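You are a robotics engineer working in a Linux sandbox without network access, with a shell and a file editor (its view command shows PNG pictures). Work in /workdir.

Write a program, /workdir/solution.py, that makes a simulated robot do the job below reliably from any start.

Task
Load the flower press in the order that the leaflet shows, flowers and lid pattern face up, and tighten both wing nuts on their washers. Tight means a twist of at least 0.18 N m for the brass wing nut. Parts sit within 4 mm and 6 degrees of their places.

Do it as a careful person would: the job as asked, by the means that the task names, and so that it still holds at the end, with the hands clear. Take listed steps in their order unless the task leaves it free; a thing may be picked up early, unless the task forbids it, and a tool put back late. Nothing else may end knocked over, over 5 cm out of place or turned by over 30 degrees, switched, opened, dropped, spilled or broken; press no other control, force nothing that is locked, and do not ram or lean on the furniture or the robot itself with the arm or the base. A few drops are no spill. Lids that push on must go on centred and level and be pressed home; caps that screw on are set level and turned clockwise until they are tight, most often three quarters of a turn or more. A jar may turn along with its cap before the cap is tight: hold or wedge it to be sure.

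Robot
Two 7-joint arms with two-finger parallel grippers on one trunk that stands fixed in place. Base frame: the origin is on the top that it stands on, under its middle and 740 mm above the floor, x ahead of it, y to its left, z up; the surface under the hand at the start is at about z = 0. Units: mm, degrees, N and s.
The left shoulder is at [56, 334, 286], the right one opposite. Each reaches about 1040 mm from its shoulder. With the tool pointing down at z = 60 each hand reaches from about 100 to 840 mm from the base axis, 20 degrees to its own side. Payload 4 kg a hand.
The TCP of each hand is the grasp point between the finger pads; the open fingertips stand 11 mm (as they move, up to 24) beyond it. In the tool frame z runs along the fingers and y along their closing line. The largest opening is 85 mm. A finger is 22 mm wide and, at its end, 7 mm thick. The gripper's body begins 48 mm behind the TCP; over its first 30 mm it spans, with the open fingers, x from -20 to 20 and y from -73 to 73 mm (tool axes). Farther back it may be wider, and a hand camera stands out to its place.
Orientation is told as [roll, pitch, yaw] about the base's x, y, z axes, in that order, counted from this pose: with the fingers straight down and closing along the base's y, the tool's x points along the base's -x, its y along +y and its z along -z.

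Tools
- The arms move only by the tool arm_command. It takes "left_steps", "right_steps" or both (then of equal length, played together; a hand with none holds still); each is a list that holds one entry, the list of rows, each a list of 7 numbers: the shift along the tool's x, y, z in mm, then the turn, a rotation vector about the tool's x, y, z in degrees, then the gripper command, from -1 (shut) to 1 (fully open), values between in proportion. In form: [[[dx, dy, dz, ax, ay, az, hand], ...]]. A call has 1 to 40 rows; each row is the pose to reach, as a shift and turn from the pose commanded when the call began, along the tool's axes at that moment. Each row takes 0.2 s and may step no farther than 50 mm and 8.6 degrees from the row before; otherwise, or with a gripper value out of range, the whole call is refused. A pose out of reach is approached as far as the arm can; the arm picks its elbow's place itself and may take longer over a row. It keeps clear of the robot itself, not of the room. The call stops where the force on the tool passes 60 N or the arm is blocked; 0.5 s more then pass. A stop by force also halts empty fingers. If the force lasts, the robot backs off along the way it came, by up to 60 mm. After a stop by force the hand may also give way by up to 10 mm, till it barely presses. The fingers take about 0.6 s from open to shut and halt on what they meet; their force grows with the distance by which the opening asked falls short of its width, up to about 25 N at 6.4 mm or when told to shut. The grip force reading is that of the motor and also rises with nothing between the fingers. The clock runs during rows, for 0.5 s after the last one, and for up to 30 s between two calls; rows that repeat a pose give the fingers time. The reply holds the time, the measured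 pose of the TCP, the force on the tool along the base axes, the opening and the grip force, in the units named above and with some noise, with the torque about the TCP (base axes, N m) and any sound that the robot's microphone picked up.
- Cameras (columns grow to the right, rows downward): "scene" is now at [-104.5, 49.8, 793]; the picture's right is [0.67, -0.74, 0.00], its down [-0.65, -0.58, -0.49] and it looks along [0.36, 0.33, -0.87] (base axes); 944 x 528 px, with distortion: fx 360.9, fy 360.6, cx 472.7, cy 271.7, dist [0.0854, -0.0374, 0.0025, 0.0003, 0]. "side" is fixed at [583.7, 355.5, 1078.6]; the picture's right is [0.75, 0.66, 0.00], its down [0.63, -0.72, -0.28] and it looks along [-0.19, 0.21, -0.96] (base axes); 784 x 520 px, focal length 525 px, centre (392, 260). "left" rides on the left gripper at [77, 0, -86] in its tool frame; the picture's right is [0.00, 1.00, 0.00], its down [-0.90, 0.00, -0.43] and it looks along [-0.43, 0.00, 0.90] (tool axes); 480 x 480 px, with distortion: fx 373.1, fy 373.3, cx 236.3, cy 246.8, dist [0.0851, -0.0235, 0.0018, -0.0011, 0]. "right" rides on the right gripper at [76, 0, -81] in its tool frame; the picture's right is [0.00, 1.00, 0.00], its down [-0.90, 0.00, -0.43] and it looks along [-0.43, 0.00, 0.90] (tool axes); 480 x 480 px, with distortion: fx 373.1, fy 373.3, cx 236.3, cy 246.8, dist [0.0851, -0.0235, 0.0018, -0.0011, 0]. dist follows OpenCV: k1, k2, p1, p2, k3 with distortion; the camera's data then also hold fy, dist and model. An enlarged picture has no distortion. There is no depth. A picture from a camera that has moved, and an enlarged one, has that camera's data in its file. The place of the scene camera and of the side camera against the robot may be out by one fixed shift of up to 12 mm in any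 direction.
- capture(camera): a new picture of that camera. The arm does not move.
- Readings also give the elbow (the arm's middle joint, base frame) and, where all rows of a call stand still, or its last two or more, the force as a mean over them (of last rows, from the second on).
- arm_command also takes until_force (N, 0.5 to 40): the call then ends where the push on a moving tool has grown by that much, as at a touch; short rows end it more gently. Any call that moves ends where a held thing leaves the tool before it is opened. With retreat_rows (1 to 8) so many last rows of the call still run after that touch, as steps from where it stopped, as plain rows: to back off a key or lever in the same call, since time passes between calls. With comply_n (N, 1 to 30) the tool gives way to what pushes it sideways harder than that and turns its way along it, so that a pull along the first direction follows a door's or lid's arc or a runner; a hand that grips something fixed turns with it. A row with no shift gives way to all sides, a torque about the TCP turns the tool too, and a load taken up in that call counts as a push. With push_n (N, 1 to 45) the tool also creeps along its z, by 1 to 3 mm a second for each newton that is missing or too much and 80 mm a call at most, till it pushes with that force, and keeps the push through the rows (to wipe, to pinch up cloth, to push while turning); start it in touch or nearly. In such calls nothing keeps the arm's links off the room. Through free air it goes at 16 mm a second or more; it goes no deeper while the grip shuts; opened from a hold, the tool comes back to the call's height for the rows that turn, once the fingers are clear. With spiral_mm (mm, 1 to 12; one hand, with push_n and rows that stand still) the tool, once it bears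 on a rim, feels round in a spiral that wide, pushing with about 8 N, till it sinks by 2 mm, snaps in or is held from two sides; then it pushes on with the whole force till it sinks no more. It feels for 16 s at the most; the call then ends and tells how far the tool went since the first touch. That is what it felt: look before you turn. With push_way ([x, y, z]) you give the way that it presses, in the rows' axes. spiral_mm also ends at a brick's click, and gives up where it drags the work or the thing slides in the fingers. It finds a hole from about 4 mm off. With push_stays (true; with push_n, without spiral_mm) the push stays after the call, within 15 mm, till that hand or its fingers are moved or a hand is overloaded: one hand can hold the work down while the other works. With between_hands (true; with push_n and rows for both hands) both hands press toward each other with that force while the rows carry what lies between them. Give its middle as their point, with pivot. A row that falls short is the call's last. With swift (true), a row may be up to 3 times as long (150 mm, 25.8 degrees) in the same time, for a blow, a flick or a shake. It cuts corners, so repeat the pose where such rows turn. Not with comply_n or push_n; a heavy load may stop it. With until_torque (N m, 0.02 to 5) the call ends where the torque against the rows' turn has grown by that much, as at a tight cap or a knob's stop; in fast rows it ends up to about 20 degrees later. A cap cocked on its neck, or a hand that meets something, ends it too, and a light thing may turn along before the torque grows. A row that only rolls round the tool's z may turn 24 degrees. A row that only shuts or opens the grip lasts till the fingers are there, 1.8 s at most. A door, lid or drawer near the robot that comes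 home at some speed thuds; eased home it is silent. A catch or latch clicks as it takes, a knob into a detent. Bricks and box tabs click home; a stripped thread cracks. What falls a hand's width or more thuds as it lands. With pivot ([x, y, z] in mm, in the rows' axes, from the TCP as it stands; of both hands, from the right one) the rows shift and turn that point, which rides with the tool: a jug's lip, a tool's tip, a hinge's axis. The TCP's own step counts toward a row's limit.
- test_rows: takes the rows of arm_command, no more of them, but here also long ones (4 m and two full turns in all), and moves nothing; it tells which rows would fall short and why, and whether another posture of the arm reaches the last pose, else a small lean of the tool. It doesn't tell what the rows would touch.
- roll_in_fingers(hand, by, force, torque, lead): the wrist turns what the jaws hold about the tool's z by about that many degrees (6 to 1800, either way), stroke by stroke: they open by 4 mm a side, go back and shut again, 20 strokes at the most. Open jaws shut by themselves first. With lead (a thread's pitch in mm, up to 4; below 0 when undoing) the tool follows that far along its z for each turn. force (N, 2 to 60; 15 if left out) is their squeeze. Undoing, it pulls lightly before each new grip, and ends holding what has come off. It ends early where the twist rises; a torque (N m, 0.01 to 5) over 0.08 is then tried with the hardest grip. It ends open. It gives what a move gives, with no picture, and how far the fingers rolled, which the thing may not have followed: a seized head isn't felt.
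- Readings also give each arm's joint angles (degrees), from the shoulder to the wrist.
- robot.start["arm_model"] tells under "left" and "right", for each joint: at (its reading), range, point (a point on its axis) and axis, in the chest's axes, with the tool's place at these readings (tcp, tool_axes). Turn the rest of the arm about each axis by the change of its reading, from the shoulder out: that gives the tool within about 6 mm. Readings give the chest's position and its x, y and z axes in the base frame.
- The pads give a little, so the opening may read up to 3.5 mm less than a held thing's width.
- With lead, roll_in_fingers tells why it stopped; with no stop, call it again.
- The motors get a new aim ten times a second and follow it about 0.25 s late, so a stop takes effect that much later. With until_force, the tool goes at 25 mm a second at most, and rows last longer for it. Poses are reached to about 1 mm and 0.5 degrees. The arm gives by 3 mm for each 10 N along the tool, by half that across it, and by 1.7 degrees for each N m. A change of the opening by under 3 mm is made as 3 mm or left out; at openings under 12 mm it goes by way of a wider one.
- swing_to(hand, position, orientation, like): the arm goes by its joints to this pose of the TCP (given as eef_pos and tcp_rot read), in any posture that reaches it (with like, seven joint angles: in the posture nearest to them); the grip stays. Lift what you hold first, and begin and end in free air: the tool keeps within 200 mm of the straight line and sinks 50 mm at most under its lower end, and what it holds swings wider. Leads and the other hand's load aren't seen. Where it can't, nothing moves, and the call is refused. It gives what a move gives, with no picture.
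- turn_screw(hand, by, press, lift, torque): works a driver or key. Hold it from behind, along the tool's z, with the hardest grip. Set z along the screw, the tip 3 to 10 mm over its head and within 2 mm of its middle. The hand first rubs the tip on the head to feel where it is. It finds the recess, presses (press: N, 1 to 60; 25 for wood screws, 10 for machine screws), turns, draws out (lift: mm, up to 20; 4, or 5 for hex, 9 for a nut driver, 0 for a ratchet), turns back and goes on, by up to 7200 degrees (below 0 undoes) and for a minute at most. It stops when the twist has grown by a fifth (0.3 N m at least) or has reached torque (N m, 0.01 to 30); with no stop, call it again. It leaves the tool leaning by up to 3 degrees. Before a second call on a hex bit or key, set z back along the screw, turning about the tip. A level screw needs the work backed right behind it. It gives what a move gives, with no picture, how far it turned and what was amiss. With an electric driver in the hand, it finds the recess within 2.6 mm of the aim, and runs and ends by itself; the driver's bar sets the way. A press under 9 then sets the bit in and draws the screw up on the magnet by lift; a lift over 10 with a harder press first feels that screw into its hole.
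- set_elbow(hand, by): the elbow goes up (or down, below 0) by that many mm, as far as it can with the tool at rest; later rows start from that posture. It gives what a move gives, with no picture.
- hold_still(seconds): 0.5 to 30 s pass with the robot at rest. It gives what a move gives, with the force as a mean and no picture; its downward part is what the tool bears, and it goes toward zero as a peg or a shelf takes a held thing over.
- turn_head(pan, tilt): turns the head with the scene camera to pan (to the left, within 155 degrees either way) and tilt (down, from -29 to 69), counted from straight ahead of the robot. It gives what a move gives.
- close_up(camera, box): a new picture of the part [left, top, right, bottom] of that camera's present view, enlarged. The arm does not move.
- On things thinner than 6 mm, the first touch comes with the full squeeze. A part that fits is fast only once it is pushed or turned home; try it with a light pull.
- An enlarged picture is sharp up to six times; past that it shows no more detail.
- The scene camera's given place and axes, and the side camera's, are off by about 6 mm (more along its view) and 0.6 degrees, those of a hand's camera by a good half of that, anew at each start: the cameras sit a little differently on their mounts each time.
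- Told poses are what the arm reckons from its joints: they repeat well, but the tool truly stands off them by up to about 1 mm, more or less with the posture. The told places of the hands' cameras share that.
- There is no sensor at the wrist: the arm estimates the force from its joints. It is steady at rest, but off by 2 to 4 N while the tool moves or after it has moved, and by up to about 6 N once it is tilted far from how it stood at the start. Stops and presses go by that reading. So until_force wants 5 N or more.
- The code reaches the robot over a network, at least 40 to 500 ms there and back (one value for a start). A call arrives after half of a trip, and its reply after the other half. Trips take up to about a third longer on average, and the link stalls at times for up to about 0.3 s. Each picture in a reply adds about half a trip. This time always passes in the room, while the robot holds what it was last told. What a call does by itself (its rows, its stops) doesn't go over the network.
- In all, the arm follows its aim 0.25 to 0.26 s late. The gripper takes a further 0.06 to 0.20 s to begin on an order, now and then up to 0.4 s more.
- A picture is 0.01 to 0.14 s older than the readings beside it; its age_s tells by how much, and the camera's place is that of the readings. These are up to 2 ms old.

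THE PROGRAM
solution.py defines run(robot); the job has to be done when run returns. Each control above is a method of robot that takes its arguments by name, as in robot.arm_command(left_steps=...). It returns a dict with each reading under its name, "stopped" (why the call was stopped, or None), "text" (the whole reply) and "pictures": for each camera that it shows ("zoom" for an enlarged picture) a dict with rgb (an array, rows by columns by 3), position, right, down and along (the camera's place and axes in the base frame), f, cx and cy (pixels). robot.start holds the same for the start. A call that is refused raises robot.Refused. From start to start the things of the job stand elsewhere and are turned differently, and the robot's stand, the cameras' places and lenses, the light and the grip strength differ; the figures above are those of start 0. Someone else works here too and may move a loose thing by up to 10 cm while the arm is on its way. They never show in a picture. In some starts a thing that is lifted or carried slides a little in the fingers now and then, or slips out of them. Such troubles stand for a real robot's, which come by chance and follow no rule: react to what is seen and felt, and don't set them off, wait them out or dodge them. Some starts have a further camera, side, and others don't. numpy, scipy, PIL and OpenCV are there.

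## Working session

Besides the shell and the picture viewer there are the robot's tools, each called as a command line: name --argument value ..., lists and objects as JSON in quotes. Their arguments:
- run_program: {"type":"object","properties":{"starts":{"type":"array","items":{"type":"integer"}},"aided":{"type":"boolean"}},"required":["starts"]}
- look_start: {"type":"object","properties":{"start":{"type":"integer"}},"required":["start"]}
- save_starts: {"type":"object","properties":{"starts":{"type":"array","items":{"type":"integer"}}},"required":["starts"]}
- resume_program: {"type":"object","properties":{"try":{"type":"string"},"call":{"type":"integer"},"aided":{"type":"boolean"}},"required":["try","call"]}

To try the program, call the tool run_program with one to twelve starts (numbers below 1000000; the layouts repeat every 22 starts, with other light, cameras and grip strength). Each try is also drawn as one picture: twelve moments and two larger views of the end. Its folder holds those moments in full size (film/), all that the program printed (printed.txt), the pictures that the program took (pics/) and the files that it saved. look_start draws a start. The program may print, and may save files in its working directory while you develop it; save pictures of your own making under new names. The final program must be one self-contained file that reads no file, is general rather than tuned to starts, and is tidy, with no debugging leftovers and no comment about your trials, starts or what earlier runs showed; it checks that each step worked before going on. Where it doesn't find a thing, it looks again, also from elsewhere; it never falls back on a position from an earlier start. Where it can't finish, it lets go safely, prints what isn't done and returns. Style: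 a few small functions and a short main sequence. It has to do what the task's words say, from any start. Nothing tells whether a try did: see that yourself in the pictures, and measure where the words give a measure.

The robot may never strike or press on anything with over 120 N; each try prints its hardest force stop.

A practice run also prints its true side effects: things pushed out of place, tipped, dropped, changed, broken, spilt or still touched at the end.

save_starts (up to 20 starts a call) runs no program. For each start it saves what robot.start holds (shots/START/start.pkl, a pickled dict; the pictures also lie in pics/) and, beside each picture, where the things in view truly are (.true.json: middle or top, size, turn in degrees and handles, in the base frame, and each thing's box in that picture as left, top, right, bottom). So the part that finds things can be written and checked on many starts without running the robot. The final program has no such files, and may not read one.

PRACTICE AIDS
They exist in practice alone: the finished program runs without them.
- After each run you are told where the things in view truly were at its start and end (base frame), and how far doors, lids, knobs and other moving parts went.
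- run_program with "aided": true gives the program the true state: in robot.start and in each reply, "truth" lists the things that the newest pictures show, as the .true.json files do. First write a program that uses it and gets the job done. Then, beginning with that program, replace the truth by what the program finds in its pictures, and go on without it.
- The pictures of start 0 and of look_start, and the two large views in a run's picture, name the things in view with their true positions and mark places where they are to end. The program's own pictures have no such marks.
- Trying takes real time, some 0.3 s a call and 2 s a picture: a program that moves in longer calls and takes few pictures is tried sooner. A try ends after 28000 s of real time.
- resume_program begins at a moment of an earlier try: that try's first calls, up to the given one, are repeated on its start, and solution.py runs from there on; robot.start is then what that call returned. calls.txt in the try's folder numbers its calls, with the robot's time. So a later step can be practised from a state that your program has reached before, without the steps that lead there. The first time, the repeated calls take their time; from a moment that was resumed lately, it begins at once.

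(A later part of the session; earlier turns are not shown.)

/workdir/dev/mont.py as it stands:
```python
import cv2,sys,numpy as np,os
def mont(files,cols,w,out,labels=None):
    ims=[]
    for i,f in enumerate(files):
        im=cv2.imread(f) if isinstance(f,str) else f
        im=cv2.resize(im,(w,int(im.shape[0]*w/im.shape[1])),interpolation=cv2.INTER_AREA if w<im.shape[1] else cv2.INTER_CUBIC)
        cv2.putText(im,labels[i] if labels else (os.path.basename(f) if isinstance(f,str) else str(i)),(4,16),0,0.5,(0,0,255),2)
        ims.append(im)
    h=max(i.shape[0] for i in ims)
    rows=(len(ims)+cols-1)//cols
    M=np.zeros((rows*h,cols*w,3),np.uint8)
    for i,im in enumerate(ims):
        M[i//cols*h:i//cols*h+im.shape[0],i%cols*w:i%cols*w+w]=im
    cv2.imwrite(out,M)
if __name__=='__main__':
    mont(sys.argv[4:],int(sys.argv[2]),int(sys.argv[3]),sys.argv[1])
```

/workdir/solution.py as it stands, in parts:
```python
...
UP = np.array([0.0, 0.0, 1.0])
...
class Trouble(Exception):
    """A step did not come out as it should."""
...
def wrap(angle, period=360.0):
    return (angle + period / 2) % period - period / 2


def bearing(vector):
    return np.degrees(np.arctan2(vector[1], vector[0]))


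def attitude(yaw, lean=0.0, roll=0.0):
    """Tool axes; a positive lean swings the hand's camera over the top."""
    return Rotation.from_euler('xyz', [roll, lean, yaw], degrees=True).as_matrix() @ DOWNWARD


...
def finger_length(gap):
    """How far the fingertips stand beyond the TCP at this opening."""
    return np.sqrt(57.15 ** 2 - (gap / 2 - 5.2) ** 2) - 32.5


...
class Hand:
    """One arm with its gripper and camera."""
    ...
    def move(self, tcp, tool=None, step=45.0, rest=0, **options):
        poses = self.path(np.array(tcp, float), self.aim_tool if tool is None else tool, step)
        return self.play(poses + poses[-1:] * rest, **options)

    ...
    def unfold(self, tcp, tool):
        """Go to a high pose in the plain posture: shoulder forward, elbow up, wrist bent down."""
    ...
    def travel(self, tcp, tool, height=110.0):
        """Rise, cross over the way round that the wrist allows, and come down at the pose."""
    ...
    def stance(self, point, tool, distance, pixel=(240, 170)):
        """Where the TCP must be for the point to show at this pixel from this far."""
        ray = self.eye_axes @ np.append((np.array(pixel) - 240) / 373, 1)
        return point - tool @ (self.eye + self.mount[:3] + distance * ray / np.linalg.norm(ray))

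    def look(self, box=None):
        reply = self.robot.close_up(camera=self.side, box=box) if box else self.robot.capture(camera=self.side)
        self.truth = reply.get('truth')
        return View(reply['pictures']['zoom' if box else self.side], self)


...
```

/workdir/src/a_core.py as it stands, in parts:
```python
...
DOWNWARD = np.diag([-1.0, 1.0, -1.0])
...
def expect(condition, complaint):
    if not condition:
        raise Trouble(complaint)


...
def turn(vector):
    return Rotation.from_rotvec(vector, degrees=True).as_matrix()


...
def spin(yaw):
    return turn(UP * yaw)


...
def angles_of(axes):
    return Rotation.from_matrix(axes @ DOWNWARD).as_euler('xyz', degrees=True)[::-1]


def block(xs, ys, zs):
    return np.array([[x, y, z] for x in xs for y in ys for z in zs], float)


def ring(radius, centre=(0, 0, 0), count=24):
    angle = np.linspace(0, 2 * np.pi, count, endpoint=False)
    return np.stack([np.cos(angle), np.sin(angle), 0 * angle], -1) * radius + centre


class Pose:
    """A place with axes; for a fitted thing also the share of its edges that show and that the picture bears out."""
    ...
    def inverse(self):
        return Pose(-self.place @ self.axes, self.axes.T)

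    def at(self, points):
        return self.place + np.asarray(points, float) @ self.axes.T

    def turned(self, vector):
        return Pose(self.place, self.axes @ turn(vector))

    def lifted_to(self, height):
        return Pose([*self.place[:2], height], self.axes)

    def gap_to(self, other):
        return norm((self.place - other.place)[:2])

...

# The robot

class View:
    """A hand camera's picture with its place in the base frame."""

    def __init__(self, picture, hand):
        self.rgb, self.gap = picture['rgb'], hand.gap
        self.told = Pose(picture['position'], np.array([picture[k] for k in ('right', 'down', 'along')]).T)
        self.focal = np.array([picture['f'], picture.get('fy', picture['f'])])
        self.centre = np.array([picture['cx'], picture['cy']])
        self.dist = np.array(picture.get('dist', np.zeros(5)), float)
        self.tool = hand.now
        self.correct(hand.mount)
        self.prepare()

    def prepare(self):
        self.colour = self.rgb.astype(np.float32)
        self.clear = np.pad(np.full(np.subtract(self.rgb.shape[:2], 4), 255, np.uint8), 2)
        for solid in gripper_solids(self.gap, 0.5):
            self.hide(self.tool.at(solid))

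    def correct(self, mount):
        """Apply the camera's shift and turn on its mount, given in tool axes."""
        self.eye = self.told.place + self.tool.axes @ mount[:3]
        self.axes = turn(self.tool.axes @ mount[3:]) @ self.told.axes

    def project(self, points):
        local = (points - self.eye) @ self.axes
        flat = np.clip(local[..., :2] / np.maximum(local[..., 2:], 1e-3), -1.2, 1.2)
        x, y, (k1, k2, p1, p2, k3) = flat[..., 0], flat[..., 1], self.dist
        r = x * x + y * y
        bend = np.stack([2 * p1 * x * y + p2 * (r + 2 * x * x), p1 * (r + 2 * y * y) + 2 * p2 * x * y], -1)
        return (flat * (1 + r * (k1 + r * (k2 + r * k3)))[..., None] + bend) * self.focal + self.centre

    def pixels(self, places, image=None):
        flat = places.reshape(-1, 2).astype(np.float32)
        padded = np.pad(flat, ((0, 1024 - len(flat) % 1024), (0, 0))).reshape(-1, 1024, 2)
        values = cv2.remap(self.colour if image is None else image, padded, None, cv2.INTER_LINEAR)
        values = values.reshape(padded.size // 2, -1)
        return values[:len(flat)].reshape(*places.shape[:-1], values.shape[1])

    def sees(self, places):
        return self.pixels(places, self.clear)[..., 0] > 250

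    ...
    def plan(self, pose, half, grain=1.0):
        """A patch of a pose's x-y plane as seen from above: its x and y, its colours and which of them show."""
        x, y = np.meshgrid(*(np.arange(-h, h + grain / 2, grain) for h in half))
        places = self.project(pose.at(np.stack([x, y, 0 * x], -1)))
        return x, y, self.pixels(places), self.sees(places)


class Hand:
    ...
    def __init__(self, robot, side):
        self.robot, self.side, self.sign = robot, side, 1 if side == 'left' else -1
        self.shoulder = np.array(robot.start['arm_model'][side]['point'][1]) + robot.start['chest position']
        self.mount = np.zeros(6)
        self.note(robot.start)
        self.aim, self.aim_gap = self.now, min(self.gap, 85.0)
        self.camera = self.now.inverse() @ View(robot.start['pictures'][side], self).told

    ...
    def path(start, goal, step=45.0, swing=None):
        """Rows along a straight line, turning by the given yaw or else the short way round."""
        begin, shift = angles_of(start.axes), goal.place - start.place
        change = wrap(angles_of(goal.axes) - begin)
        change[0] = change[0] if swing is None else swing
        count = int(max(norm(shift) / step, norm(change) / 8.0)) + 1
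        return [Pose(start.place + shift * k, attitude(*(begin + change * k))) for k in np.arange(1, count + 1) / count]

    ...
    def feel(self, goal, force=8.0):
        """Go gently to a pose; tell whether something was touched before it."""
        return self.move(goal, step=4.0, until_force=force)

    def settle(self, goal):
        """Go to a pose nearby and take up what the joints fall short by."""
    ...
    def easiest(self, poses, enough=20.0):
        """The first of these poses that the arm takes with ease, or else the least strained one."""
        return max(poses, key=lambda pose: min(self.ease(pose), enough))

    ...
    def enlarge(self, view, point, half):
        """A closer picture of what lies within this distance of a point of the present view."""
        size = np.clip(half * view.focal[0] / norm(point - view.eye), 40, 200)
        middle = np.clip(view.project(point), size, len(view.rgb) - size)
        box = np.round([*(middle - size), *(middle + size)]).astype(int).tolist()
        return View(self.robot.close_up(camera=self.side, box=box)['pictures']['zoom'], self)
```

```bash
cd /workdir; python3 - <<'E'
import re
s=open('src/a_core.py').read()
s=s.replace("""        self.told = Pose(picture['position'], np.array([picture[k] for k in ('right', 'down', 'along')]).T)
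""","""        self.told = camera_pose(picture)
""").replace("self.tool = hand.now\n","self.tool = self.told @ hand.camera.inverse()\n")
s=s.replace("View(robot.start['pictures'][side], self).told","camera_pose(robot.start['pictures'][side])")
s=s.replace("""# The robot

""","""# The robot

def camera_pose(picture):
    axes = np.array([picture[k] for k in ('right', 'down', 'along')]).T
    return Pose(picture['position'], Rotation.from_matrix(axes).as_matrix())


""")
open('src/a_core.py','w').write(s)
E
cat > src/b_fit.py <<'E'


# Fitting shapes to pictures

class Shape:
    """What draws a thing's edges in a picture: closed lines, and the outlines of convex solids."""

    def __init__(self, lines=(), solids=(), pitch=1.0):
        self.lines, self.solids, self.pitch = list(lines), list(solids), pitch

    def edges(self, view, pose):
        """Points on the edges in the thing's own frame, and the edges' normals in the picture."""
        drawn = [view.project(pose.at(solid)).astype(np.float32) for solid in self.solids]
        orders = [cv2.convexHull(flat, returnPoints=False)[:, 0] for flat in drawn]
        points, normals = [], []
        for k, loop in enumerate([solid[order] for solid, order in zip(self.solids, orders)] + self.lines):
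            loop = np.vstack([loop, loop[:1]])
            way = np.append(0, np.cumsum(norm(np.diff(loop, axis=0), axis=1)))
            marks = np.arange(self.pitch / 2, way[-1] - 0.05, self.pitch)
            here, ahead = (np.stack([np.interp(marks + d, way, c) for c in loop.T], -1) for d in (0, 0.05))
            flat = view.project(pose.at(here))
            along = view.project(pose.at(ahead)) - flat
            keep = norm(along, axis=1) > 0.3 * np.percentile(norm(along, axis=1), 90) + 1e-9
            for j, order in enumerate(orders):
                if j != k < len(orders):
                    keep &= np.array([cv2.pointPolygonTest(drawn[j][order], tuple(p), False) < 0 for p in flat], bool)
            points.append(here[keep])
            normals.append(along[keep, ::-1] * [1, -1] / norm(along[keep], axis=1)[:, None])
        return np.vstack(points), np.vstack(normals)


def nearest_edges(view, flat, normals, reach):
    """How far along each normal the best colour edge lies (pixels), how strong it is, and whether it shows."""
    steps = np.arange(-np.ceil(reach) - 3, np.ceil(reach) + 3.1, 0.5)
    lines = flat[:, None] + normals[:, None] * steps[:, None]
    beside = normals[:, None, ::-1] * [1, -1]
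    colours = sum(view.pixels(lines + beside * k) for k in (-1, 0, 1)) / 3
    slope = norm(ndimage.gaussian_filter1d(colours, 1.6, axis=1, order=1), axis=2) * 2
    peaks = (slope >= np.roll(slope, 1, 1)) & (slope >= np.roll(slope, -1, 1)) & (np.abs(steps) <= reach)
    best = np.clip(np.argmax(peaks * np.sqrt(slope) * (1 - 0.5 * (steps / (reach + 1)) ** 2), axis=1), 1, len(steps) - 2)
    low, top, high = (slope[np.arange(len(flat)), best + k] for k in (-1, 0, 1))
    shift = steps[best] + 0.25 * np.clip((high - low) / np.maximum(2 * top - low - high, 1e-6), -1, 1)
    return shift, top * peaks.any(1), view.sees(lines[:, [3, len(steps) // 2, -4]]).all(1)


def refine(views, shape, pose, freedom, reach=4.0, tolerance=0.35):
    """Fit a pose to the pictures' edges; freedom is the spread of its three shifts and three turns in its own axes."""
    freedom = np.array(freedom, float)
    free = np.flatnonzero(freedom)

    def moved(values):
        change = np.zeros(6)
        change[free] = values * freedom[free]
        return pose @ Pose(change[:3], turn(change[3:]))

    def misfit(values):
        now = moved(values)
        return np.concatenate([((view.project(now.at(points)) - goal) * normals).sum(1)
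                               for view, points, goal, normals in matches] + [values])

    values = np.zeros(len(free))
    for span in (reach, reach, reach / 2, reach / 4, 0, 0):
        now, matches, hits, total = moved(values), [], [], 1
        for view in views:
            scale = view.focal[0] / norm(now.place - view.eye)
            points, normals = shape.edges(view, now)
            flat = view.project(now.at(points))
            shift, strength, shows = nearest_edges(view, flat, normals, max(span * scale, 2 * tolerance * scale, 2.0))
            good, unit = shows & (strength > 2.5), max(max(tolerance, span / 3) * scale, 0.7)
            matches.append((view, points[good], (flat + normals * shift[:, None])[good], normals[good] / unit))
            hits.append((good & (np.abs(shift) < unit))[shows])
            total += len(points)
        values = optimize.least_squares(misfit, values, loss='cauchy', f_scale=0.6, max_nfev=8).x
    hits, result = np.concatenate(hits), moved(values)
    result.support, result.seen = hits.sum() / max(len(hits), 8), len(hits) / total
    return result
E
cat > dev/ld.py <<'E'
import sys,glob,pickle,numpy as np,cv2,os,time
sys.path.insert(0,'/workdir/dev')
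from mont import mont
np.set_printoptions(precision=2,suppress=True,linewidth=200)
for _f in sorted(glob.glob('/workdir/src/*.py')): exec(compile(open(_f).read(),_f,'exec'))
def log(*a): print(*a)
def load(path,mount=None):
    d=pickle.load(open(path,'rb'))
    v=View.__new__(View);v.__dict__.update(d)
    if 'tcp' in d: v.tool=Pose(d['tcp'],d['tool'])
    else: v.tool=Pose(*d['tool'])
    v.told=Pose(*d['told'])
    if mount is not None: v.correct(mount)
    v.prepare();return v
def bgr(v): return np.ascontiguousarray(v.rgb[:,:,::-1])
def draw(v,shape,pose,im=None,col=(0,255,0),up=1):
    if im is None:
        im=bgr(v);im[v.clear==0]=im[v.clear==0]//4*3+np.array([0,0,40],np.uint8)
        im=cv2.resize(im,None,fx=up,fy=up,interpolation=cv2.INTER_CUBIC)
    if pose is not None:
        pts,_=shape.edges(v,pose)
        for u in ((v.project(pose.at(pts))+.5)*up-.5).round().astype(int):
            if 0<=u[0]<im.shape[1] and 0<=u[1]<im.shape[0]: im[u[1],u[0]]=col
    return im
def ps(p): return f'{p.place} ypr{angles_of(p.axes@DOWNWARD)} s{p.support:.2f}/{p.seen:.2f}'
E
cat > src/c_boards.py <<'E'


# The base and the layers

def rounded(length, width, radius=4.0):
    """The outline of a board's top face."""
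    arc = ring(radius, count=12)
    signs = [(1, 1), (-1, 1), (-1, -1), (1, -1)]
    return np.vstack([arc[np.arange(3 * k, 3 * k + 4) % 12] + [x * (length / 2 - radius), y * (width / 2 - radius), 0]
                      for k, (x, y) in enumerate(signs)])


LENGTH, WIDTH, HOLE, RACK, BASE, BOLT_TOP = 176.0, 54.0, 73.0, 12.0, 12.0, 65.0
THICKNESS = {'card': 4.5, 'daisy': 3.0, 'fern': 3.0, 'viola': 3.0, 'lid': 10.0}
LEAFLET_ORDER = ['card', 'daisy', 'card', 'fern', 'card', 'viola', 'card', 'lid']
BOARD = Shape([rounded(LENGTH, WIDTH)], pitch=2.0)
LAYER = Shape([rounded(LENGTH, WIDTH), ring(4, (HOLE, 0, 0)), ring(4, (-HOLE, 0, 0))], pitch=1.0)


def find_rectangles(view, height, length=LENGTH, width=WIDTH, grain=2.0):
    """Level rectangles of this size in the picture, the best first."""
    ray = view.axes @ [0, -0.1, 1]
    centre = view.eye + ray * (height - view.eye[2]) / ray[2]
    half = min(0.95 * norm(centre - view.eye), 440)
    _, _, colours, shows = view.plan(Pose(centre), (half, half), grain / 2)
    size = (len(shows) // 2, len(shows) // 2)
    colours = cv2.resize(np.sqrt(colours), size, interpolation=cv2.INTER_AREA)
    shows = cv2.erode(cv2.resize(shows.astype(np.float32), size), np.ones((3, 3)))
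    slopes = [cv2.Sobel(colours, cv2.CV_32F, *order) / 8 for order in ((1, 0), (0, 1))]
    long, short = round(length / grain / 2), round(width / grain / 2)
    best, best_yaw = np.zeros(size, np.float32), np.zeros(size, np.float32)
    for yaw in np.arange(0, 180, 2.5):
        cos, sin = np.float32(np.cos(np.radians(yaw))), np.float32(np.sin(np.radians(yaw)))
        along, across = (norm(slopes[0] * a + slopes[1] * b, axis=2) for a, b in ((cos, sin), (-sin, cos)))
        twist = cv2.getRotationMatrix2D((size[0] / 2, size[0] / 2), yaw, 1)
        sides = []
        for edge, window, offset, axis in ((across - 2 * along, (2 * long - 4, 1), short, 0),
                                           (along - 2 * across, (1, 2 * short - 4), long, 1)):
            edge = cv2.warpAffine(np.clip(edge / 0.25, 0, 1) * shows, twist, size)
            edge = cv2.blur(edge, window, borderType=cv2.BORDER_CONSTANT)
            sides += [np.roll(edge, offset, axis), np.roll(edge, -offset, axis)]
        score = np.sqrt(sides[0] * sides[1] + 1e-6) * (0.2 + 0.4 * (sides[2] + sides[3]))
        score = cv2.warpAffine(score, twist, size, flags=cv2.WARP_INVERSE_MAP | cv2.INTER_LINEAR)
        best_yaw[score > best] = yaw
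        best = np.maximum(best, score)
    peaks = np.argwhere((best == ndimage.maximum_filter(best, int(40 / grain))) & (best > 0.3))
    peaks = sorted(peaks, key=lambda peak: -best[tuple(peak)])[:14]
    return [Pose(centre + [(col + 0.25) * grain - half, (row + 0.25) * grain - half, 0], spin(best_yaw[row, col]))
            for row, col in peaks]


def marks_of(view, pose):
    x, y, colours, shows = view.plan(pose, (86, 24))
    logs = np.log(colours + 8)
    border, middle = shows & ((np.abs(y) > 21) | (np.abs(x) > 80)), shows & (np.abs(x) < 50) & (np.abs(y) < 12)
    if middle.sum() < 1200 or border.sum() < 300:
        return None

    def darkness(along, inner, outer):
        radius = np.hypot(x - along, y)
        parts = [logs[shows & (radius >= low) & (radius < high)].mean(1) for low, high in (outer, inner)]
        return np.median(parts[0]) - np.median(parts[1]) if min(map(len, parts)) else 0.0

    ground = np.median(logs[border], axis=0)
    red, green, blue = (logs[middle] - ground).T
    return dict(blue=ground[2] - ground[0], fern=np.percentile(green - (red + blue) / 2, 80), viola=np.percentile(blue - green, 80),
                daisy=np.percentile(red - blue, 80),
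                lid=np.median([darkness(along, (4, 8), (12, 15)) for along in (-27, 0, 27)]),
                h1=darkness(HOLE, (0, 2.5), (6, 10)), h2=darkness(-HOLE, (0, 2.5), (6, 10)))
E
cat > dev/t1.py <<'E'
exec(open('dev/ld.py').read())
M=pickle.load(open('dev/mounts.pkl','rb'))
rows={}
for s in (0,3,4,9,38,81):
    T=pickle.load(open(f'runs/009_start{s}/truth.pkl','rb'))
    T=[t for t in T if t['size'][:2]==[176,54]]
    for n in ('sv0','sv1','sv2','cal1','cal2','baseside'):
        v=load(f'runs/009_start{s}/{n}.pkl',None if n[0]=='s' else M[s])
        for p in find_rectangles(v,16):
            p=refine([v],BOARD,p,(6,6,5,0,0,4),4,1.2)
            m=marks_of(v,p)
            t=min(T,key=lambda t:norm(t['centre'][:2]-p.place[:2]))
            name=t['name'] if norm(t['centre'][:2]-p.place[:2])<10 else 'false'
            if m: rows.setdefault(name,[]).append([p.support,p.seen,p.place[2],*m.values()])
print(list(m.keys()) if m else '')
for k,r in rows.items():
    r=np.array(r);print(k,len(r));print(' ',r.min(0));print(' ',np.percentile(r,20,axis=0));print(' ',r.max(0))
pickle.dump(rows,open('dev/rows.pkl','wb'))
E
time python3 dev/t1.py
```

```text
['blue', 'fern', 'viola', 'daisy', 'lid', 'h1', 'h2']
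wooden press lid 21
  [ 0.93  0.64 19.16 -0.69 -0.02 -0.03 -0.05  0.11 -0.01  0.  ]
  [ 0.99  0.89 20.86 -0.59 -0.   -0.01  0.08  0.43  0.98  0.89]
  [ 1.    1.   32.78 -0.42  0.02  0.11  0.28  0.57  2.64  2.07]
flower press base 22
  [ 0.39  0.61 10.72 -0.72 -0.   -0.03  0.02 -0.01 -0.06  0.  ]
  [ 0.98  0.89 12.96 -0.6   0.   -0.01  0.04 -0.01  0.02  0.09]
  [ 1.    1.   25.21 -0.39  0.01  0.14  0.11  0.02  0.48  0.45]
cream fern blotter 15
  [ 0.96  0.7  13.19 -0.25  0.25 -0.13  0.1   0.13  0.    0.65]
  [ 1.    0.85 15.45 -0.21  0.26 -0.11  0.12  0.16  0.77  0.83]
  [ 1.    1.   28.22 -0.    0.4  -0.06  0.29  0.32  2.26  2.06]
corrugated card layer 47
  [ 0.85  0.58 12.36 -0.64 -0.   -0.01  0.01 -0.01 -0.01  0.  ]
  [ 0.95  0.87 14.61 -0.59  0.   -0.01  0.02 -0.    0.78  0.42]
  [ 1.    1.   26.54 -0.42  0.01  0.01  0.07  0.01  2.56  2.13]
false 213
  [  0.24   0.57 -29.62  -0.8   -0.13  -0.39  -0.04  -0.48  -0.88  -0.82]
  [ 0.55  0.93 10.02 -0.51 -0.   -0.04  0.04 -0.01 -0.02 -0.02]
  [ 0.91  1.   60.04  0.25  0.3   0.38  0.79  0.77  1.01  1.  ]
pink viola blotter 9
  [ 0.98  0.87 12.2  -0.32 -0.02  0.42 -0.01 -0.04  0.76  0.8 ]
  [ 0.98  0.91 13.55 -0.27 -0.01  0.54 -0.   -0.03  0.94  0.89]
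  [ 1.    1.   23.35 -0.04  0.    0.64  0.03  0.    1.49  2.79]
blue daisy blotter 15
  [ 0.98  0.65 11.83  0.13  0.   -0.01  0.15 -0.12  0.    0.  ]
  [ 1.    0.73 15.13  0.14  0.   -0.01  0.24 -0.08  0.82  0.83]
  [ 1.    1.   21.21  0.31  0.    0.01  0.39 -0.01  1.35  2.16]
real	0m23.995s
user	0m25.038s
sys	0m1.471s
```

```bash
cd /workdir; cat > dev/t4.py <<'E'
exec(open('dev/ld.py').read())
M=pickle.load(open('dev/mounts.pkl','rb'))
def bolts(top): return Shape(solids=[np.vstack([ring(3,(x,0,top)),ring(3,(x,0,64)),ring(2,(x,0,65))]) for x in(-73,73)],pitch=.5)
ims=[]
for s in (0,3,4,9,38,81):
    for n in ('base','baseside','basesidez'):
        v=load(f'runs/009_start{s}/{n}.pkl',M[s]);t=v.truth
        p=refine([v],BOARD,Pose([*t['centre'][:2],12],spin(t['yaw'])),(6,6,3,0,0,4),4,.5)
        q=refine([v],bolts(12),p.lifted_to(0),(2,2,0,0,0,1),2,.4)
        print(s,n,ps(p),'|',q.place[:2]-p.place[:2],round(q.yaw-p.yaw,2),round(q.support,2),round(q.seen,2))
        if n=='basesidez' and s in(0,38,4,9): ims.append(draw(v,bolts(12),q,up=2))
mont(ims,2,700,'view/a.png')
E
python3 dev/t4.py
```

```text
0 base [422.26 598.96  15.6 ] ypr[110.9   0.    0. ] s0.99/1.00 | [-0.55  0.62] 0.12 0.79 1.0
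0 baseside [422.74 598.68  15.74] ypr[110.93   0.     0.  ] s0.98/0.99 | [-1.07 -0.4 ] 0.45 0.62 1.0
0 basesidez [422.78 599.    16.06] ypr[110.95   0.     0.  ] s0.98/0.88 | [-0.02 -0.65] -0.44 0.79 1.0
3 base [432.86 474.3   15.84] ypr[-174.68    0.      0.  ] s0.99/1.00 | [-0.02  0.16] -0.09 0.86 1.0
3 baseside [432.82 474.37  15.78] ypr[-174.7    0.     0. ] s0.97/1.00 | [-0.03 -0.12] -0.19 0.72 1.0
3 basesidez [433.01 474.16  16.26] ypr[-174.68    0.      0.  ] s0.97/0.88 | [-0.31  0.03] -0.1 0.89 1.0
4 base [413.89 487.24  16.05] ypr[176.65   0.     0.  ] s0.99/1.00 | [-0.18  0.3 ] -0.08 0.88 1.0
4 baseside [414.03 486.98  15.21] ypr[176.65   0.     0.  ] s0.97/1.00 | [-0.01 -0.18] -0.09 0.86 1.0
4 basesidez [413.93 486.91  15.39] ypr[176.67   0.     0.  ] s0.97/1.00 | [-0.07 -0.05] -0.21 0.89 1.0
9 base [ 584.88 -570.57   16.  ] ypr[51.68  0.    0.  ] s1.00/1.00 | [0.05 0.13] 0.02 0.95 1.0
9 baseside [ 584.86 -570.91   15.93] ypr[51.49  0.    0.  ] s0.98/0.89 | [ 0.11 -0.31] -0.2 0.87 1.0
9 basesidez [ 584.86 -571.03   15.88] ypr[51.51  0.    0.  ] s0.97/0.88 | [ 0.05 -0.  ] -0.22 0.61 1.0
38 base [ 568.77 -560.02   15.93] ypr[79.16  0.    0.  ] s0.99/1.00 | [0.32 0.04] -0.11 0.71 1.0
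38 baseside [ 567.79 -560.26   16.55] ypr[79.13  0.    0.  ] s0.91/0.97 | [ 0.14 -0.1 ] -0.11 0.9 1.0
38 basesidez [ 568.   -560.34   15.79] ypr[79.14  0.    0.  ] s0.98/0.89 | [-0.01  0.12] -0.22 0.89 1.0
81 base [ 608.98 -616.41   15.95] ypr[-3.25  0.    0.  ] s1.00/1.00 | [-0.09  0.04] -0.06 0.86 1.0
81 baseside [ 609.09 -616.78   15.88] ypr[-3.37  0.    0.  ] s0.98/1.00 | [0.05 0.42] 0.02 0.88 1.0
81 basesidez [ 608.95 -616.8    15.83] ypr[-3.36  0.    0.  ] s0.98/1.00 | [0.13 0.16] 0.02 0.79 1.0
```

View /workdir/view/a.png

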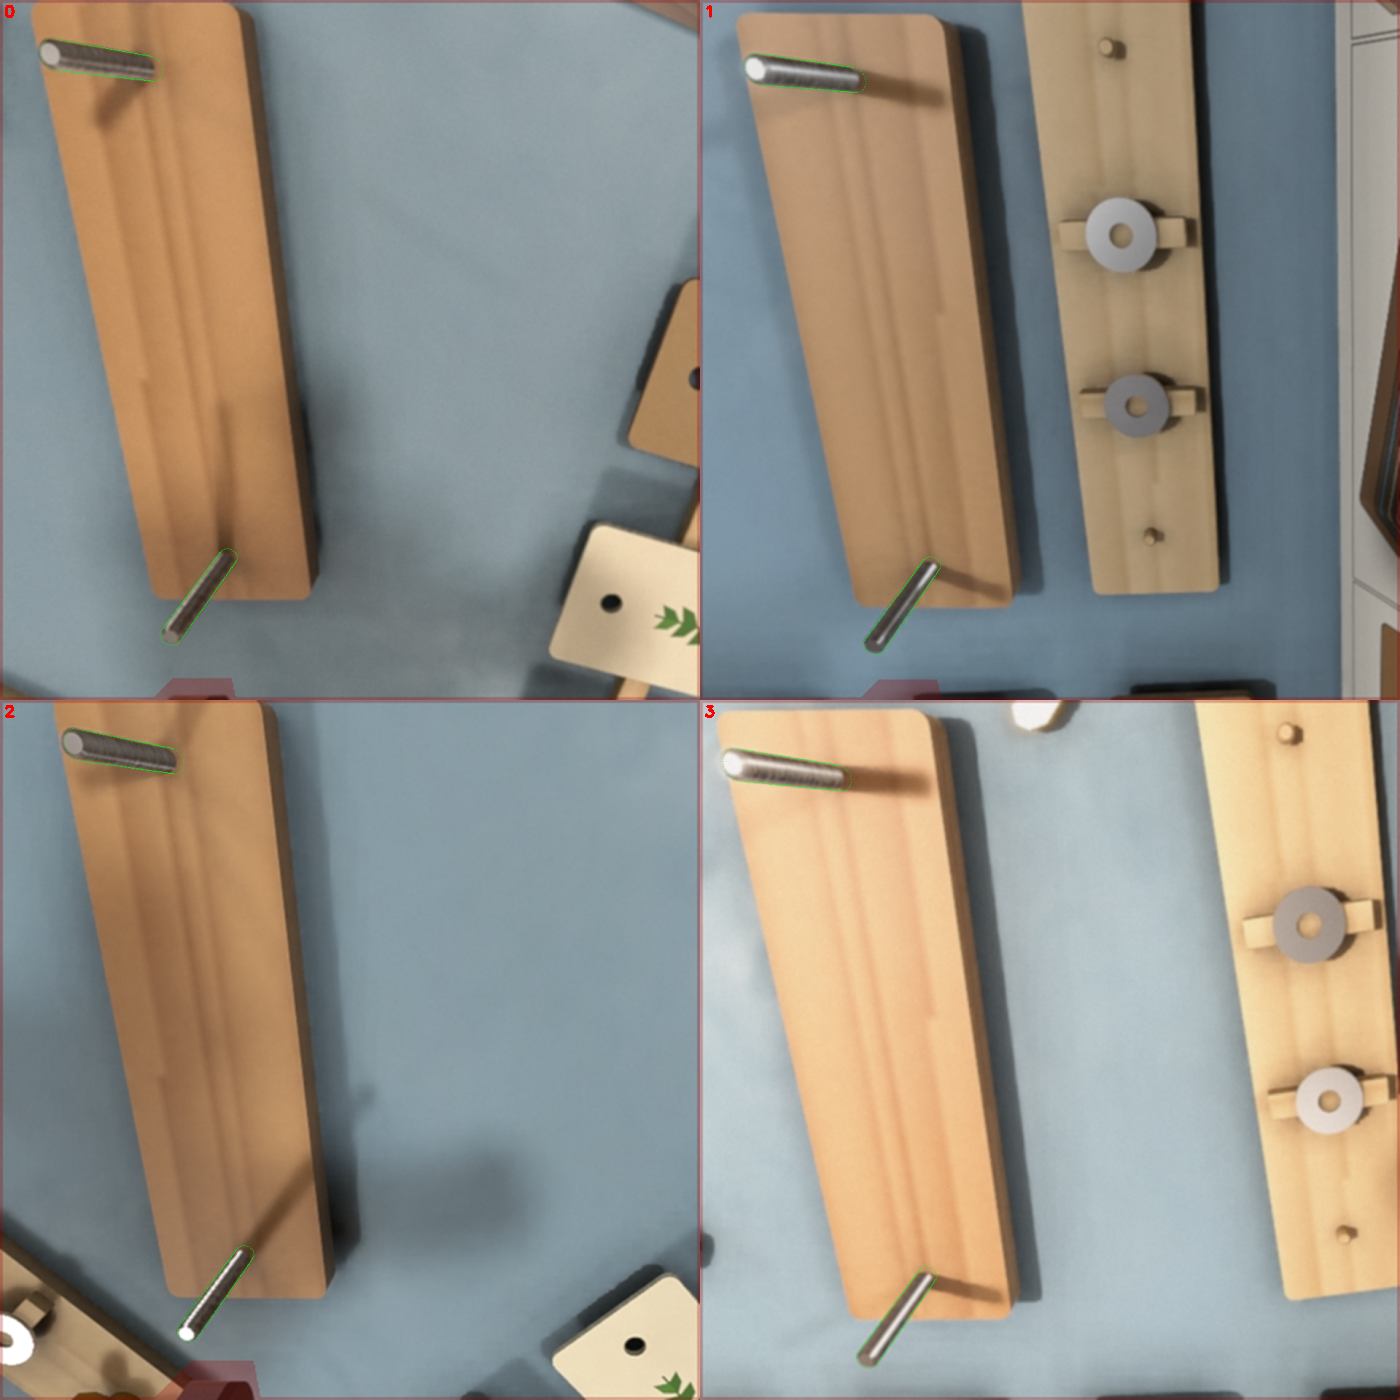

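```bash
cd /workdir
python3 - <<'E'
s=open('src/c_boards.py').read()
s=s.replace("73.0, 12.0, 12.0, 65.0","73.0, 12.0, 16.0, 65.0")
s=s[:s.index('def marks_of')]
s=s.replace('''

def find_rectangles''','''

def bolts(foot, places=(-HOLE, HOLE)):
    """What stands out of the bolts above this height."""
    rims = (3, foot), (3, BOLT_TOP - 1), (2, BOLT_TOP)
    return Shape(solids=[np.vstack([ring(r, (x, 0, z)) for r, z in rims]) for x in places], pitch=0.4)


def find_rectangles''',1)
s+='''def kind_of(view, pose):
    """Which layer lies at this pose, told by its holes, its colour and its picture."""
    x, y, colours, shows = view.plan(pose, (86, 24))
    logs = np.log(colours + 8)
    border, middle = shows & ((np.abs(y) > 21) | (np.abs(x) > 80)), shows & (np.abs(x) < 50) & (np.abs(y) < 12)

    def darkness(along, inner, outer):
        radius = np.hypot(x - along, y)
        parts = [logs[shows & (radius >= low) & (radius < high)].mean(1) for low, high in (outer, inner)]
        return np.median(parts[0]) - np.median(parts[1]) if min(map(len, parts)) else 0.0

    if middle.sum() < 1500 or border.sum() < 300:
        return None
    ground = np.median(logs[border], axis=0)
    red, green, blue = (logs[middle] - ground).T
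    if np.percentile(blue - green, 80) > 0.25:
        return 'viola'
    if ground[2] - ground[0] > -0.33 and np.percentile(green - (red + blue) / 2, 80) > 0.12:
        return 'fern'
    if ground[2] - ground[0] > -0.33:
        return 'daisy' if np.percentile(red - blue, 80) > 0.06 else None
    if np.median([darkness(along, (4, 8), (12, 15)) for along in (-27, 0, 27)]) > 0.2:
        return 'lid'
    return 'card' if min(darkness(along, (0, 2.5), (6, 10)) for along in (-HOLE, HOLE)) > 0.4 else 'bare'


def boards_in(view, height):
    """The boards that lie at about this height in a picture, each with its kind."""
    rough = [refine([view], BOARD, pose, (6, 6, 6, 0, 0, 4), 5, 1.2) for pose in find_rectangles(view, height)]
    fitted = [refine([view], BOARD, pose, (2, 2, 3, 2, 2, 1), 3, 0.8) for pose in rough if pose.support > 0.6]
    return [(kind_of(view, pose), pose) for pose in fitted if pose.support > 0.86 and pose.seen > 0.8 and pose.tilt < 20]


def calibrate(hand, layer):
    """Find how the camera sits on its mount by looking at one layer from several sides."""
    facing, views, poses = bearing(layer.place - hand.shoulder) + 180, [], []
    for yaw, lean, distance, pixel in ((-135, 0, 220, (240, 170)), (-45, 10, 300, (130, 130)), (-45, 10, 300, (350, 130)),
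                                       (45, -5, 220, (240, 190)), (135, 0, 280, (240, 150))):
        hand.travel(hand.stance(layer.place, attitude(facing + yaw, lean), distance, pixel))
        views.append(hand.look())
        poses.append(refine(views[-1:], LAYER, layer, (8, 8, 6, 0, 0, 5), 9))
        poses[-1] = refine(views[-1:], LAYER, poses[-1], (2, 2, 3, 1, 1, 1), 2)
        expect(poses[-1].support > 0.7, 'the layer is not where it was')
    corners = block([-LENGTH / 2, LENGTH / 2], [-WIDTH / 2, WIDTH / 2], [0])
    goals = [view.project(pose.at(corners)) for view, pose in zip(views, poses)]

    def misfit(values):
        points = Pose([*values[6:8], layer.place[2]], spin(values[8])).at(corners)
        for view in views:
            view.correct(values[:6])
        errors = [(view.project(points) - goal).ravel() * 2 for view, goal in zip(views, goals)]
        return np.concatenate(errors + [values[:6] / [3, 3, 3, 0.5, 0.5, 0.5]])

    fit = optimize.least_squares(misfit, [*hand.mount, *layer.place[:2], layer.yaw], loss='soft_l1')
    log('mount', fit.x, 'misfit', np.abs(fit.fun).mean(), np.abs(fit.fun).max())
    expect(np.abs(fit.fun).max() < 4, 'the layer has moved between the looks')
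    hand.mount = fit.x[:6]
'''
open('src/c_boards.py','w').write(s)
E
cat > src/d_bench.py <<'E'


class Bench:
    """What is known of the work, and the looks that keep it up to date."""

    def __init__(self, hand):
        self.hand, self.press, self.top = hand, None, BASE
        self.layers, self.way_back = [], None

    def look_at(self, point, distance):
        """Look down at a point with as little turning of the hand as the arm's reach allows."""
        hand, yaw = self.hand, angles_of(self.hand.aim.axes)[0]
        turns = sorted(((k, lean) for k in range(-180, 180, 20) for lean in (10, 0, 22, -12, 35)),
                       key=lambda turn: abs(turn[0]) + 5 * abs(turn[1] - 8))
        goal = hand.easiest(hand.stance(point, attitude(yaw + k, lean), distance) for k, lean in turns)
        hand.unfold(goal) if distance > 400 else hand.travel(goal)
        return hand.look()

    def take_in(self, view):
        """Note the press and the loose layers that a picture shows."""
        for kind, pose in boards_in(view, BASE) + (boards_in(view, self.top) if self.top > BASE + 10 else []):
            self.layers = [(k, known) for k, known in self.layers if known.gap_to(pose) > 25]
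            level = Pose([*pose.place[:2], 0], spin(pose.yaw))
            shafts = refine([view], bolts(pose.place[2]), level + UP * (pose.place[2] - self.top), (1, 1, 0, 0, 0, 0.5), 1.5, 0.7)
            log('  board', kind, ps(pose), round(shafts.support, 2))
            if abs(pose.place[2] - self.top) < 15 and shafts.support > 0.7 and shafts.seen > 0.7:
                self.press = level
            elif kind in THICKNESS:
                self.layers.append((kind, pose))

    def survey(self, found, near=None):
        """Look over the arm's side of the table, first round a likely place, until the thing is found."""
        hand = self.hand
        spots = [hand.shoulder * [1, 1, 0] + spin(hand.sign * angle) @ [radius, 0, 15]
                 for angle, radius in ((25, 520), (55, 300), (-5, 520), (45, 680), (80, 450), (15, 720), (20, 280))]
        for spot, distance in ([] if near is None else [(near, 340)]) + [(spot, 480) for spot in spots]:
            self.take_in(self.look_at(spot, distance))
            if found():
                return
        raise Trouble('not all that is needed can be seen')

    def fit_press(self, view):
        """Measure the press by its top board and then, enlarged, by its bolts; tell the top board's pose."""
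        board = refine([view], BOARD, self.press + UP * self.top, (5, 5, 3, 0, 0, 3), 6, 0.6)
        board = refine([view], BOARD, board, (1, 1, 3, 2, 2, 1), 2, 0.6)
        if board.support < 0.75:
            return None
        level = Pose([*board.place[:2], 0], spin(board.yaw))
        views = [self.hand.enlarge(view, level.at([x, 0, (BOLT_TOP + self.top) / 2]), 30) for x in (-HOLE, HOLE)]
        fitted = refine(views, bolts(self.top), level, (1, 1, 0, 0, 0, 0.7), 1.6, 0.25)
        log('press', ps(board), '|', ps(fitted))
        save(views[0], 'bolt'); save(views[1], 'bolt', level=(level.place, level.axes), top=self.top)
        if fitted.support < 0.4:
            return None
        self.press = fitted
        return board

    def find_press(self):
        """Look at the press from above, search for it if it has moved; tell the picture and the top board's pose."""
        hand = self.hand
        for _ in range(2):
            if self.press is not None:
                yaw = self.press.yaw + round(wrap(angles_of(hand.aim.axes)[0] - self.press.yaw) / 180) * 180
                hand.travel(hand.easiest(hand.stance(self.press.at([0, 0, self.top]), attitude(yaw + flip), 230, (240, 200))
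                                         for flip in (0, 180)))
                view = hand.look()
                board = self.fit_press(view)
                if board:
                    return view, board
            last, self.press = self.press, None
            self.survey(lambda: self.press, last and last.place)
        raise Trouble('the press cannot be made out')
E
cat > src/e_layers.py <<'E'


# Loading the layers

def edge_grip(layer, thickness, lean, flip):
    """The tool's pose that holds a layer by the middle of its long edges."""
    dip = thickness + 1.5 - 6 * abs(np.sin(np.radians(lean)))
    return layer @ Pose([0, 0, -dip], attitude(flip, lean)) @ Pose([0, 0, -finger_length(WIDTH)])


def easiest_grip(bench, layer, thickness):
    """The lean and the side that suit the arm both at the layer and at the press, and how well."""
    hand, seat = bench.hand, bench.press + UP * (bench.top + thickness)

    def ease(pose, lean, flip):
        grip = edge_grip(pose, thickness, lean, flip)
        return min(hand.ease(grip), hand.ease(grip.lifted_to(105)), 16.0)

    choices = [(min(ease(layer, lean, flip), max(ease(seat, lean, 0), ease(seat, lean, 180))) - abs(lean) / 10, lean, flip)
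               for lean in range(-36, 37, 6) for flip in (0, 180)]
    return max(choices, key=lambda c: c[0] + hand.ease(edge_grip(layer, thickness, c[1], c[2])) / 1000)


def find_layer(bench, kind):
    """Hover over a loose layer of this kind; tell its pose and the pose that grips it."""
    hand, thickness, last = bench.hand, THICKNESS[kind], None
    for _ in range(4):
        if kind not in dict(bench.layers):
            bench.survey(lambda: kind in dict(bench.layers), last and last.place)
        last = max((pose for k, pose in bench.layers if k == kind), key=lambda pose: easiest_grip(bench, pose, thickness)[0])
        _, lean, flip = easiest_grip(bench, last, thickness)
        hand.travel(edge_grip(last, thickness, lean, flip) @ Pose([0, 0, -110]))
        view = hand.look()
        pose = refine([view], LAYER, last, (8, 8, 6, 0, 0, 4), 9)
        pose = refine([view], LAYER, pose, (2, 2, 3, 2, 2, 1), 2, 0.5)
        log('layer', kind, ps(pose), kind_of(view, pose), lean, flip)
        bench.layers = [(k, known) for k, known in bench.layers if known is not last]
        if pose.support > 0.75 and kind_of(view, pose) == kind:
            bench.layers.append((kind, pose))
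            pose = pose if pose.tilt > 2 else Pose(pose.place, spin(pose.yaw))
            return pose, edge_grip(pose, thickness, lean, flip)
        bench.take_in(view)
    raise Trouble(f'no {kind} layer is to be found')


def held_layer(hand, held):
    """Look at the layer in the fingers; tell the picture and how the layer sits in the tool frame."""
    view = hand.look()
    expect(abs(hand.gap - WIDTH) < 5, 'the layer is not in the fingers')
    for pitch in (0, 6, -6, 14, -14):
        pose = refine([view], LAYER, view.tool @ held.turned([0, pitch, 0]), (6, 1, 3, 1, 4, 1), 7)
        pose = refine([view], LAYER, pose, (1, 1, 1, 1, 1, 1), 1.5)
        log('held', ps(view.tool.inverse() @ pose @ Pose([0, 0, 0], DOWNWARD)), round(pose.support, 2), round(pose.seen, 2), hand.gap)
        if pose.support > 0.65:
            return view, view.tool.inverse() @ pose
    save(view, 'heldbad')
    raise Trouble('the layer sits badly in the fingers')


def pick_layer(bench, kind):
    """Take a layer up by its long edges; tell how it sits in the tool frame."""
    hand = bench.hand
    hand.grip(72)
    layer, grip = find_layer(bench, kind)
    hand.move(grip @ Pose([0, 0, -22]), rest=0)
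    expect(not hand.feel(grip), 'the fingers met something beside the layer')
    say(hand, 'at grip')
    hand.grip(WIDTH - 6)
    say(hand, 'gripped')
    bench.way_back = grip + UP * 2
    hand.move(grip + UP * 12, step=6)
    return held_layer(hand, grip.inverse() @ layer)[1]


def thread_layer(bench, kind, held):
    """Lower the held layer over both bolts and let it go on the stack."""
    hand, thickness = bench.hand, THICKNESS[kind]

    def tool_at(height, flip):
        return bench.press @ Pose([0, 0, height + thickness], spin(flip)) @ held.inverse()

    flip = max((0, 180), key=lambda flip: min(hand.ease(tool_at(z, flip)) for z in (bench.top, BOLT_TOP + 15)))
    hover = tool_at(BOLT_TOP + 15, flip)
    hand.travel(hover, hover.place[2])
    view, held = held_layer(hand, held)
    save(view, 'hover')
    hand.settle(tool_at(BOLT_TOP + 3, flip))
    say(hand, 'over')
    touched = hand.feel(hand.aim + UP * -(thickness + 10))
    say(hand, 'entered')
    view, now = held_layer(hand, held)
    layer = view.tool @ now
    shafts = [refine([view], bolts(layer.place[2], [x]), bench.press, (1, 1, 0, 0, 0, 0), 1.5, 0.5) for x in (-HOLE, HOLE)]
    log('through', ps(layer), [round(shaft.support, 2) for shaft in shafts])
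    save(view, 'entered')
    expect(not touched and layer.tilt < 2.5 and layer.place[2] < BOLT_TOP - 4, 'the layer caught on a bolt')
    expect(min(shaft.support for shaft in shafts) > 0.4, 'the bolts have not come through the layer')
    lowest = hand.now.at(block([-11, 11], [0], [finger_length(WIDTH)]))[:, 2].min()
    hand.feel(hand.aim + UP * (bench.top + 0.7 - min(lowest, layer.place[2] - thickness)))
    say(hand, 'down')
    hand.grip(72)
    bench.way_back = None
    bench.layers = [(k, pose) for k, pose in bench.layers if k != kind or pose is not bench.taken]


def load_layer(bench, kind):
    held = pick_layer(bench, kind)
    bench.taken = bench.layers[-1][1]
    thread_layer(bench, kind, held)
    bench.top += THICKNESS[kind]
    view, board = bench.find_press()
    log('DONE', kind, kind_of(view, board), board.place[2] - bench.top, board.tilt)
E
cat > dev/dbg.py <<'E'


import pickle as _pk
np.set_printoptions(precision=2,suppress=True,linewidth=200)
_N=[0]
def save(view,name,**extra):
    _N[0]+=1
    d={k:v for k,v in view.__dict__.items() if k not in('colour','clear')}
    d.update(tool=(view.tool.place,view.tool.axes),told=(view.told.place,view.told.axes),**extra)
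    _pk.dump(d,open(f'v{_N[0]:03d}_{name}.pkl','wb'))
LOG=open('log.txt','w')
def log(*a):
    print(*a,file=LOG,flush=True)
def ps(p): return f'{p.place} ypr{angles_of(p.axes@DOWNWARD)} s{p.support:.2f}/{p.seen:.2f}'
def say(h,tag):
    log(f"{h.reply['time']:.0f}s",tag,h.now.place,angles_of(h.now.axes).round(1),'err',h.now.place-h.aim.place,'gap',h.gap,'F',h.force,'T',h.torque,'q',h.joints.round().astype(int),(h.reply['stopped'] or '')[:100])
E
cat > dev/main1.py <<'E'
def run(robot):
    hand=Hand(robot,'left' if robot.start['pictures']['scene']['along'][1]>0 else 'right')
    bench=Bench(hand)
    bench.survey(lambda: bench.press and len(bench.layers)>=8)
    kind,layer=min(bench.layers,key=lambda l:abs(l[1].gap_to(Pose(hand.shoulder))-500))
    calibrate(hand,layer.lifted_to(RACK+THICKNESS[kind]))
    bench.find_press()
    for kind in LEAFLET_ORDER:
        load_layer(bench,kind)
    say(hand,'end')
E
cat src/*.py dev/dbg.py dev/main1.py > solution.py; python3 -c "import solution"; rm -f log.txt
```

```text
(no output)
```

run_program --starts '[0]'

```text
start 0: the program crashed; ended at 154 s after 115 calls; force stops 0; side effects: press card is still touched; picture: runs/010_start0/film.png
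truly, at the start (base frame, mm): flower press base middle [422.0, 599.0, 33.0], turned 111.0 degrees; corrugated card layer middle [643.0, 649.0, 14.0], turned -176.0 degrees; blue daisy blotter middle [179.0, 503.0, 14.0], turned 175.0 degrees; corrugated card layer middle [185.0, 586.0, 14.0], turned 175.0 degrees; cream fern blotter middle [648.0, 566.0, 14.0], turned -176.0 degrees; corrugated card layer middle [653.0, 483.0, 14.0], turned -176.0 degrees; pink viola blotter middle [192.0, 669.0, 14.0], turned 175.0 degrees; corrugated card layer middle [172.0, 421.0, 14.0], turned 175.0 degrees; wooden press lid middle [658.0, 400.0, 17.0], turned -176.0 degrees; steel washer middle [457.0, 402.0, 16.0], turned 170.0 degrees; steel washer middle [408.0, 411.0, 16.0], turned 170.0 degrees; brass wing nut middle [350.0, 379.0, 6.0], turned -67.0 degrees; brass wing nut middle [342.0, 650.0, 6.0], turned 93.0 degrees; flower press leaflet middle [451.0, 209.0, 133.0], turned 173.0 degrees; ribbed drying rack middle [182.0, 545.0, 6.0], turned 175.0 degrees; white tray middle [580.0, -35.0, 12.0], turned 0.0 degrees
truly, at the end (base frame, mm): flower press base middle [423.0, 599.0, 33.0], turned 110.0 degrees; corrugated card layer middle [423.0, 599.0, 18.0], turned 111.0 degrees; blue daisy blotter middle [423.0, 598.0, 21.0], turned -69.0 degrees; corrugated card layer middle [424.0, 598.0, 56.0], turned -70.0 degrees; cream fern blotter middle [424.0, 598.0, 29.0], turned -70.0 degrees; corrugated card layer middle [423.0, 598.0, 25.0], turned -70.0 degrees; pink viola blotter middle [192.0, 669.0, 14.0], turned 175.0 degrees; corrugated card layer middle [172.0, 421.0, 14.0], turned 175.0 degrees; wooden press lid middle [658.0, 400.0, 17.0], turned -176.0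 degrees; steel washer middle [457.0, 402.0, 16.0], turned 170.0 degrees; steel washer middle [408.0, 411.0, 16.0], turned 170.0 degrees; brass wing nut middle [350.0, 379.0, 6.0], turned -67.0 degrees; brass wing nut middle [342.0, 650.0, 6.0], turned 93.0 degrees; hardware block middle [433.0, 407.0, 8.0], turned 170.0 degrees; ribbed drying rack middle [651.0, 525.0, 6.0], turned -176.0 degrees; ribbed drying rack middle [182.0, 545.0, 6.0], turned 175.0 degrees
truly, parts that move: pink mailer left inner wall turns from 90 (shut) to 0 (open) degrees: 0 at the start, 0 to 0 on the way, 0 at the end
Traceback (most recent call last):
  File "solution.py", line 701, in run
    load_layer(bench,kind)
    ~~~~~~~~~~^^^^^^^^^^^^
  File "solution.py", line 673, in load_layer
    thread_layer(bench, kind, held)
    ~~~~~~~~~~~~^^^^^^^^^^^^^^^^^^^
  File "solution.py", line 660, in thread_layer
    expect(not touched and layer.tilt < 2.5 and layer.place[2] < BOLT_TOP - 4, 'the layer caught on a bolt')
    ~~~~~~^^^^^^^^^^^^^^^^^^^^^^^^^^^^^^^^^^^^^^^^^^^^^^^^^^^^^^^^^^^^^^^^^^^^^^^^^^^^^^^^^^^^^^^^^^^^^^^^^^
  File "solution.py", line 19, in expect
    raise Trouble(complaint)
<run_path>.Trouble: the layer caught on a bolt
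```

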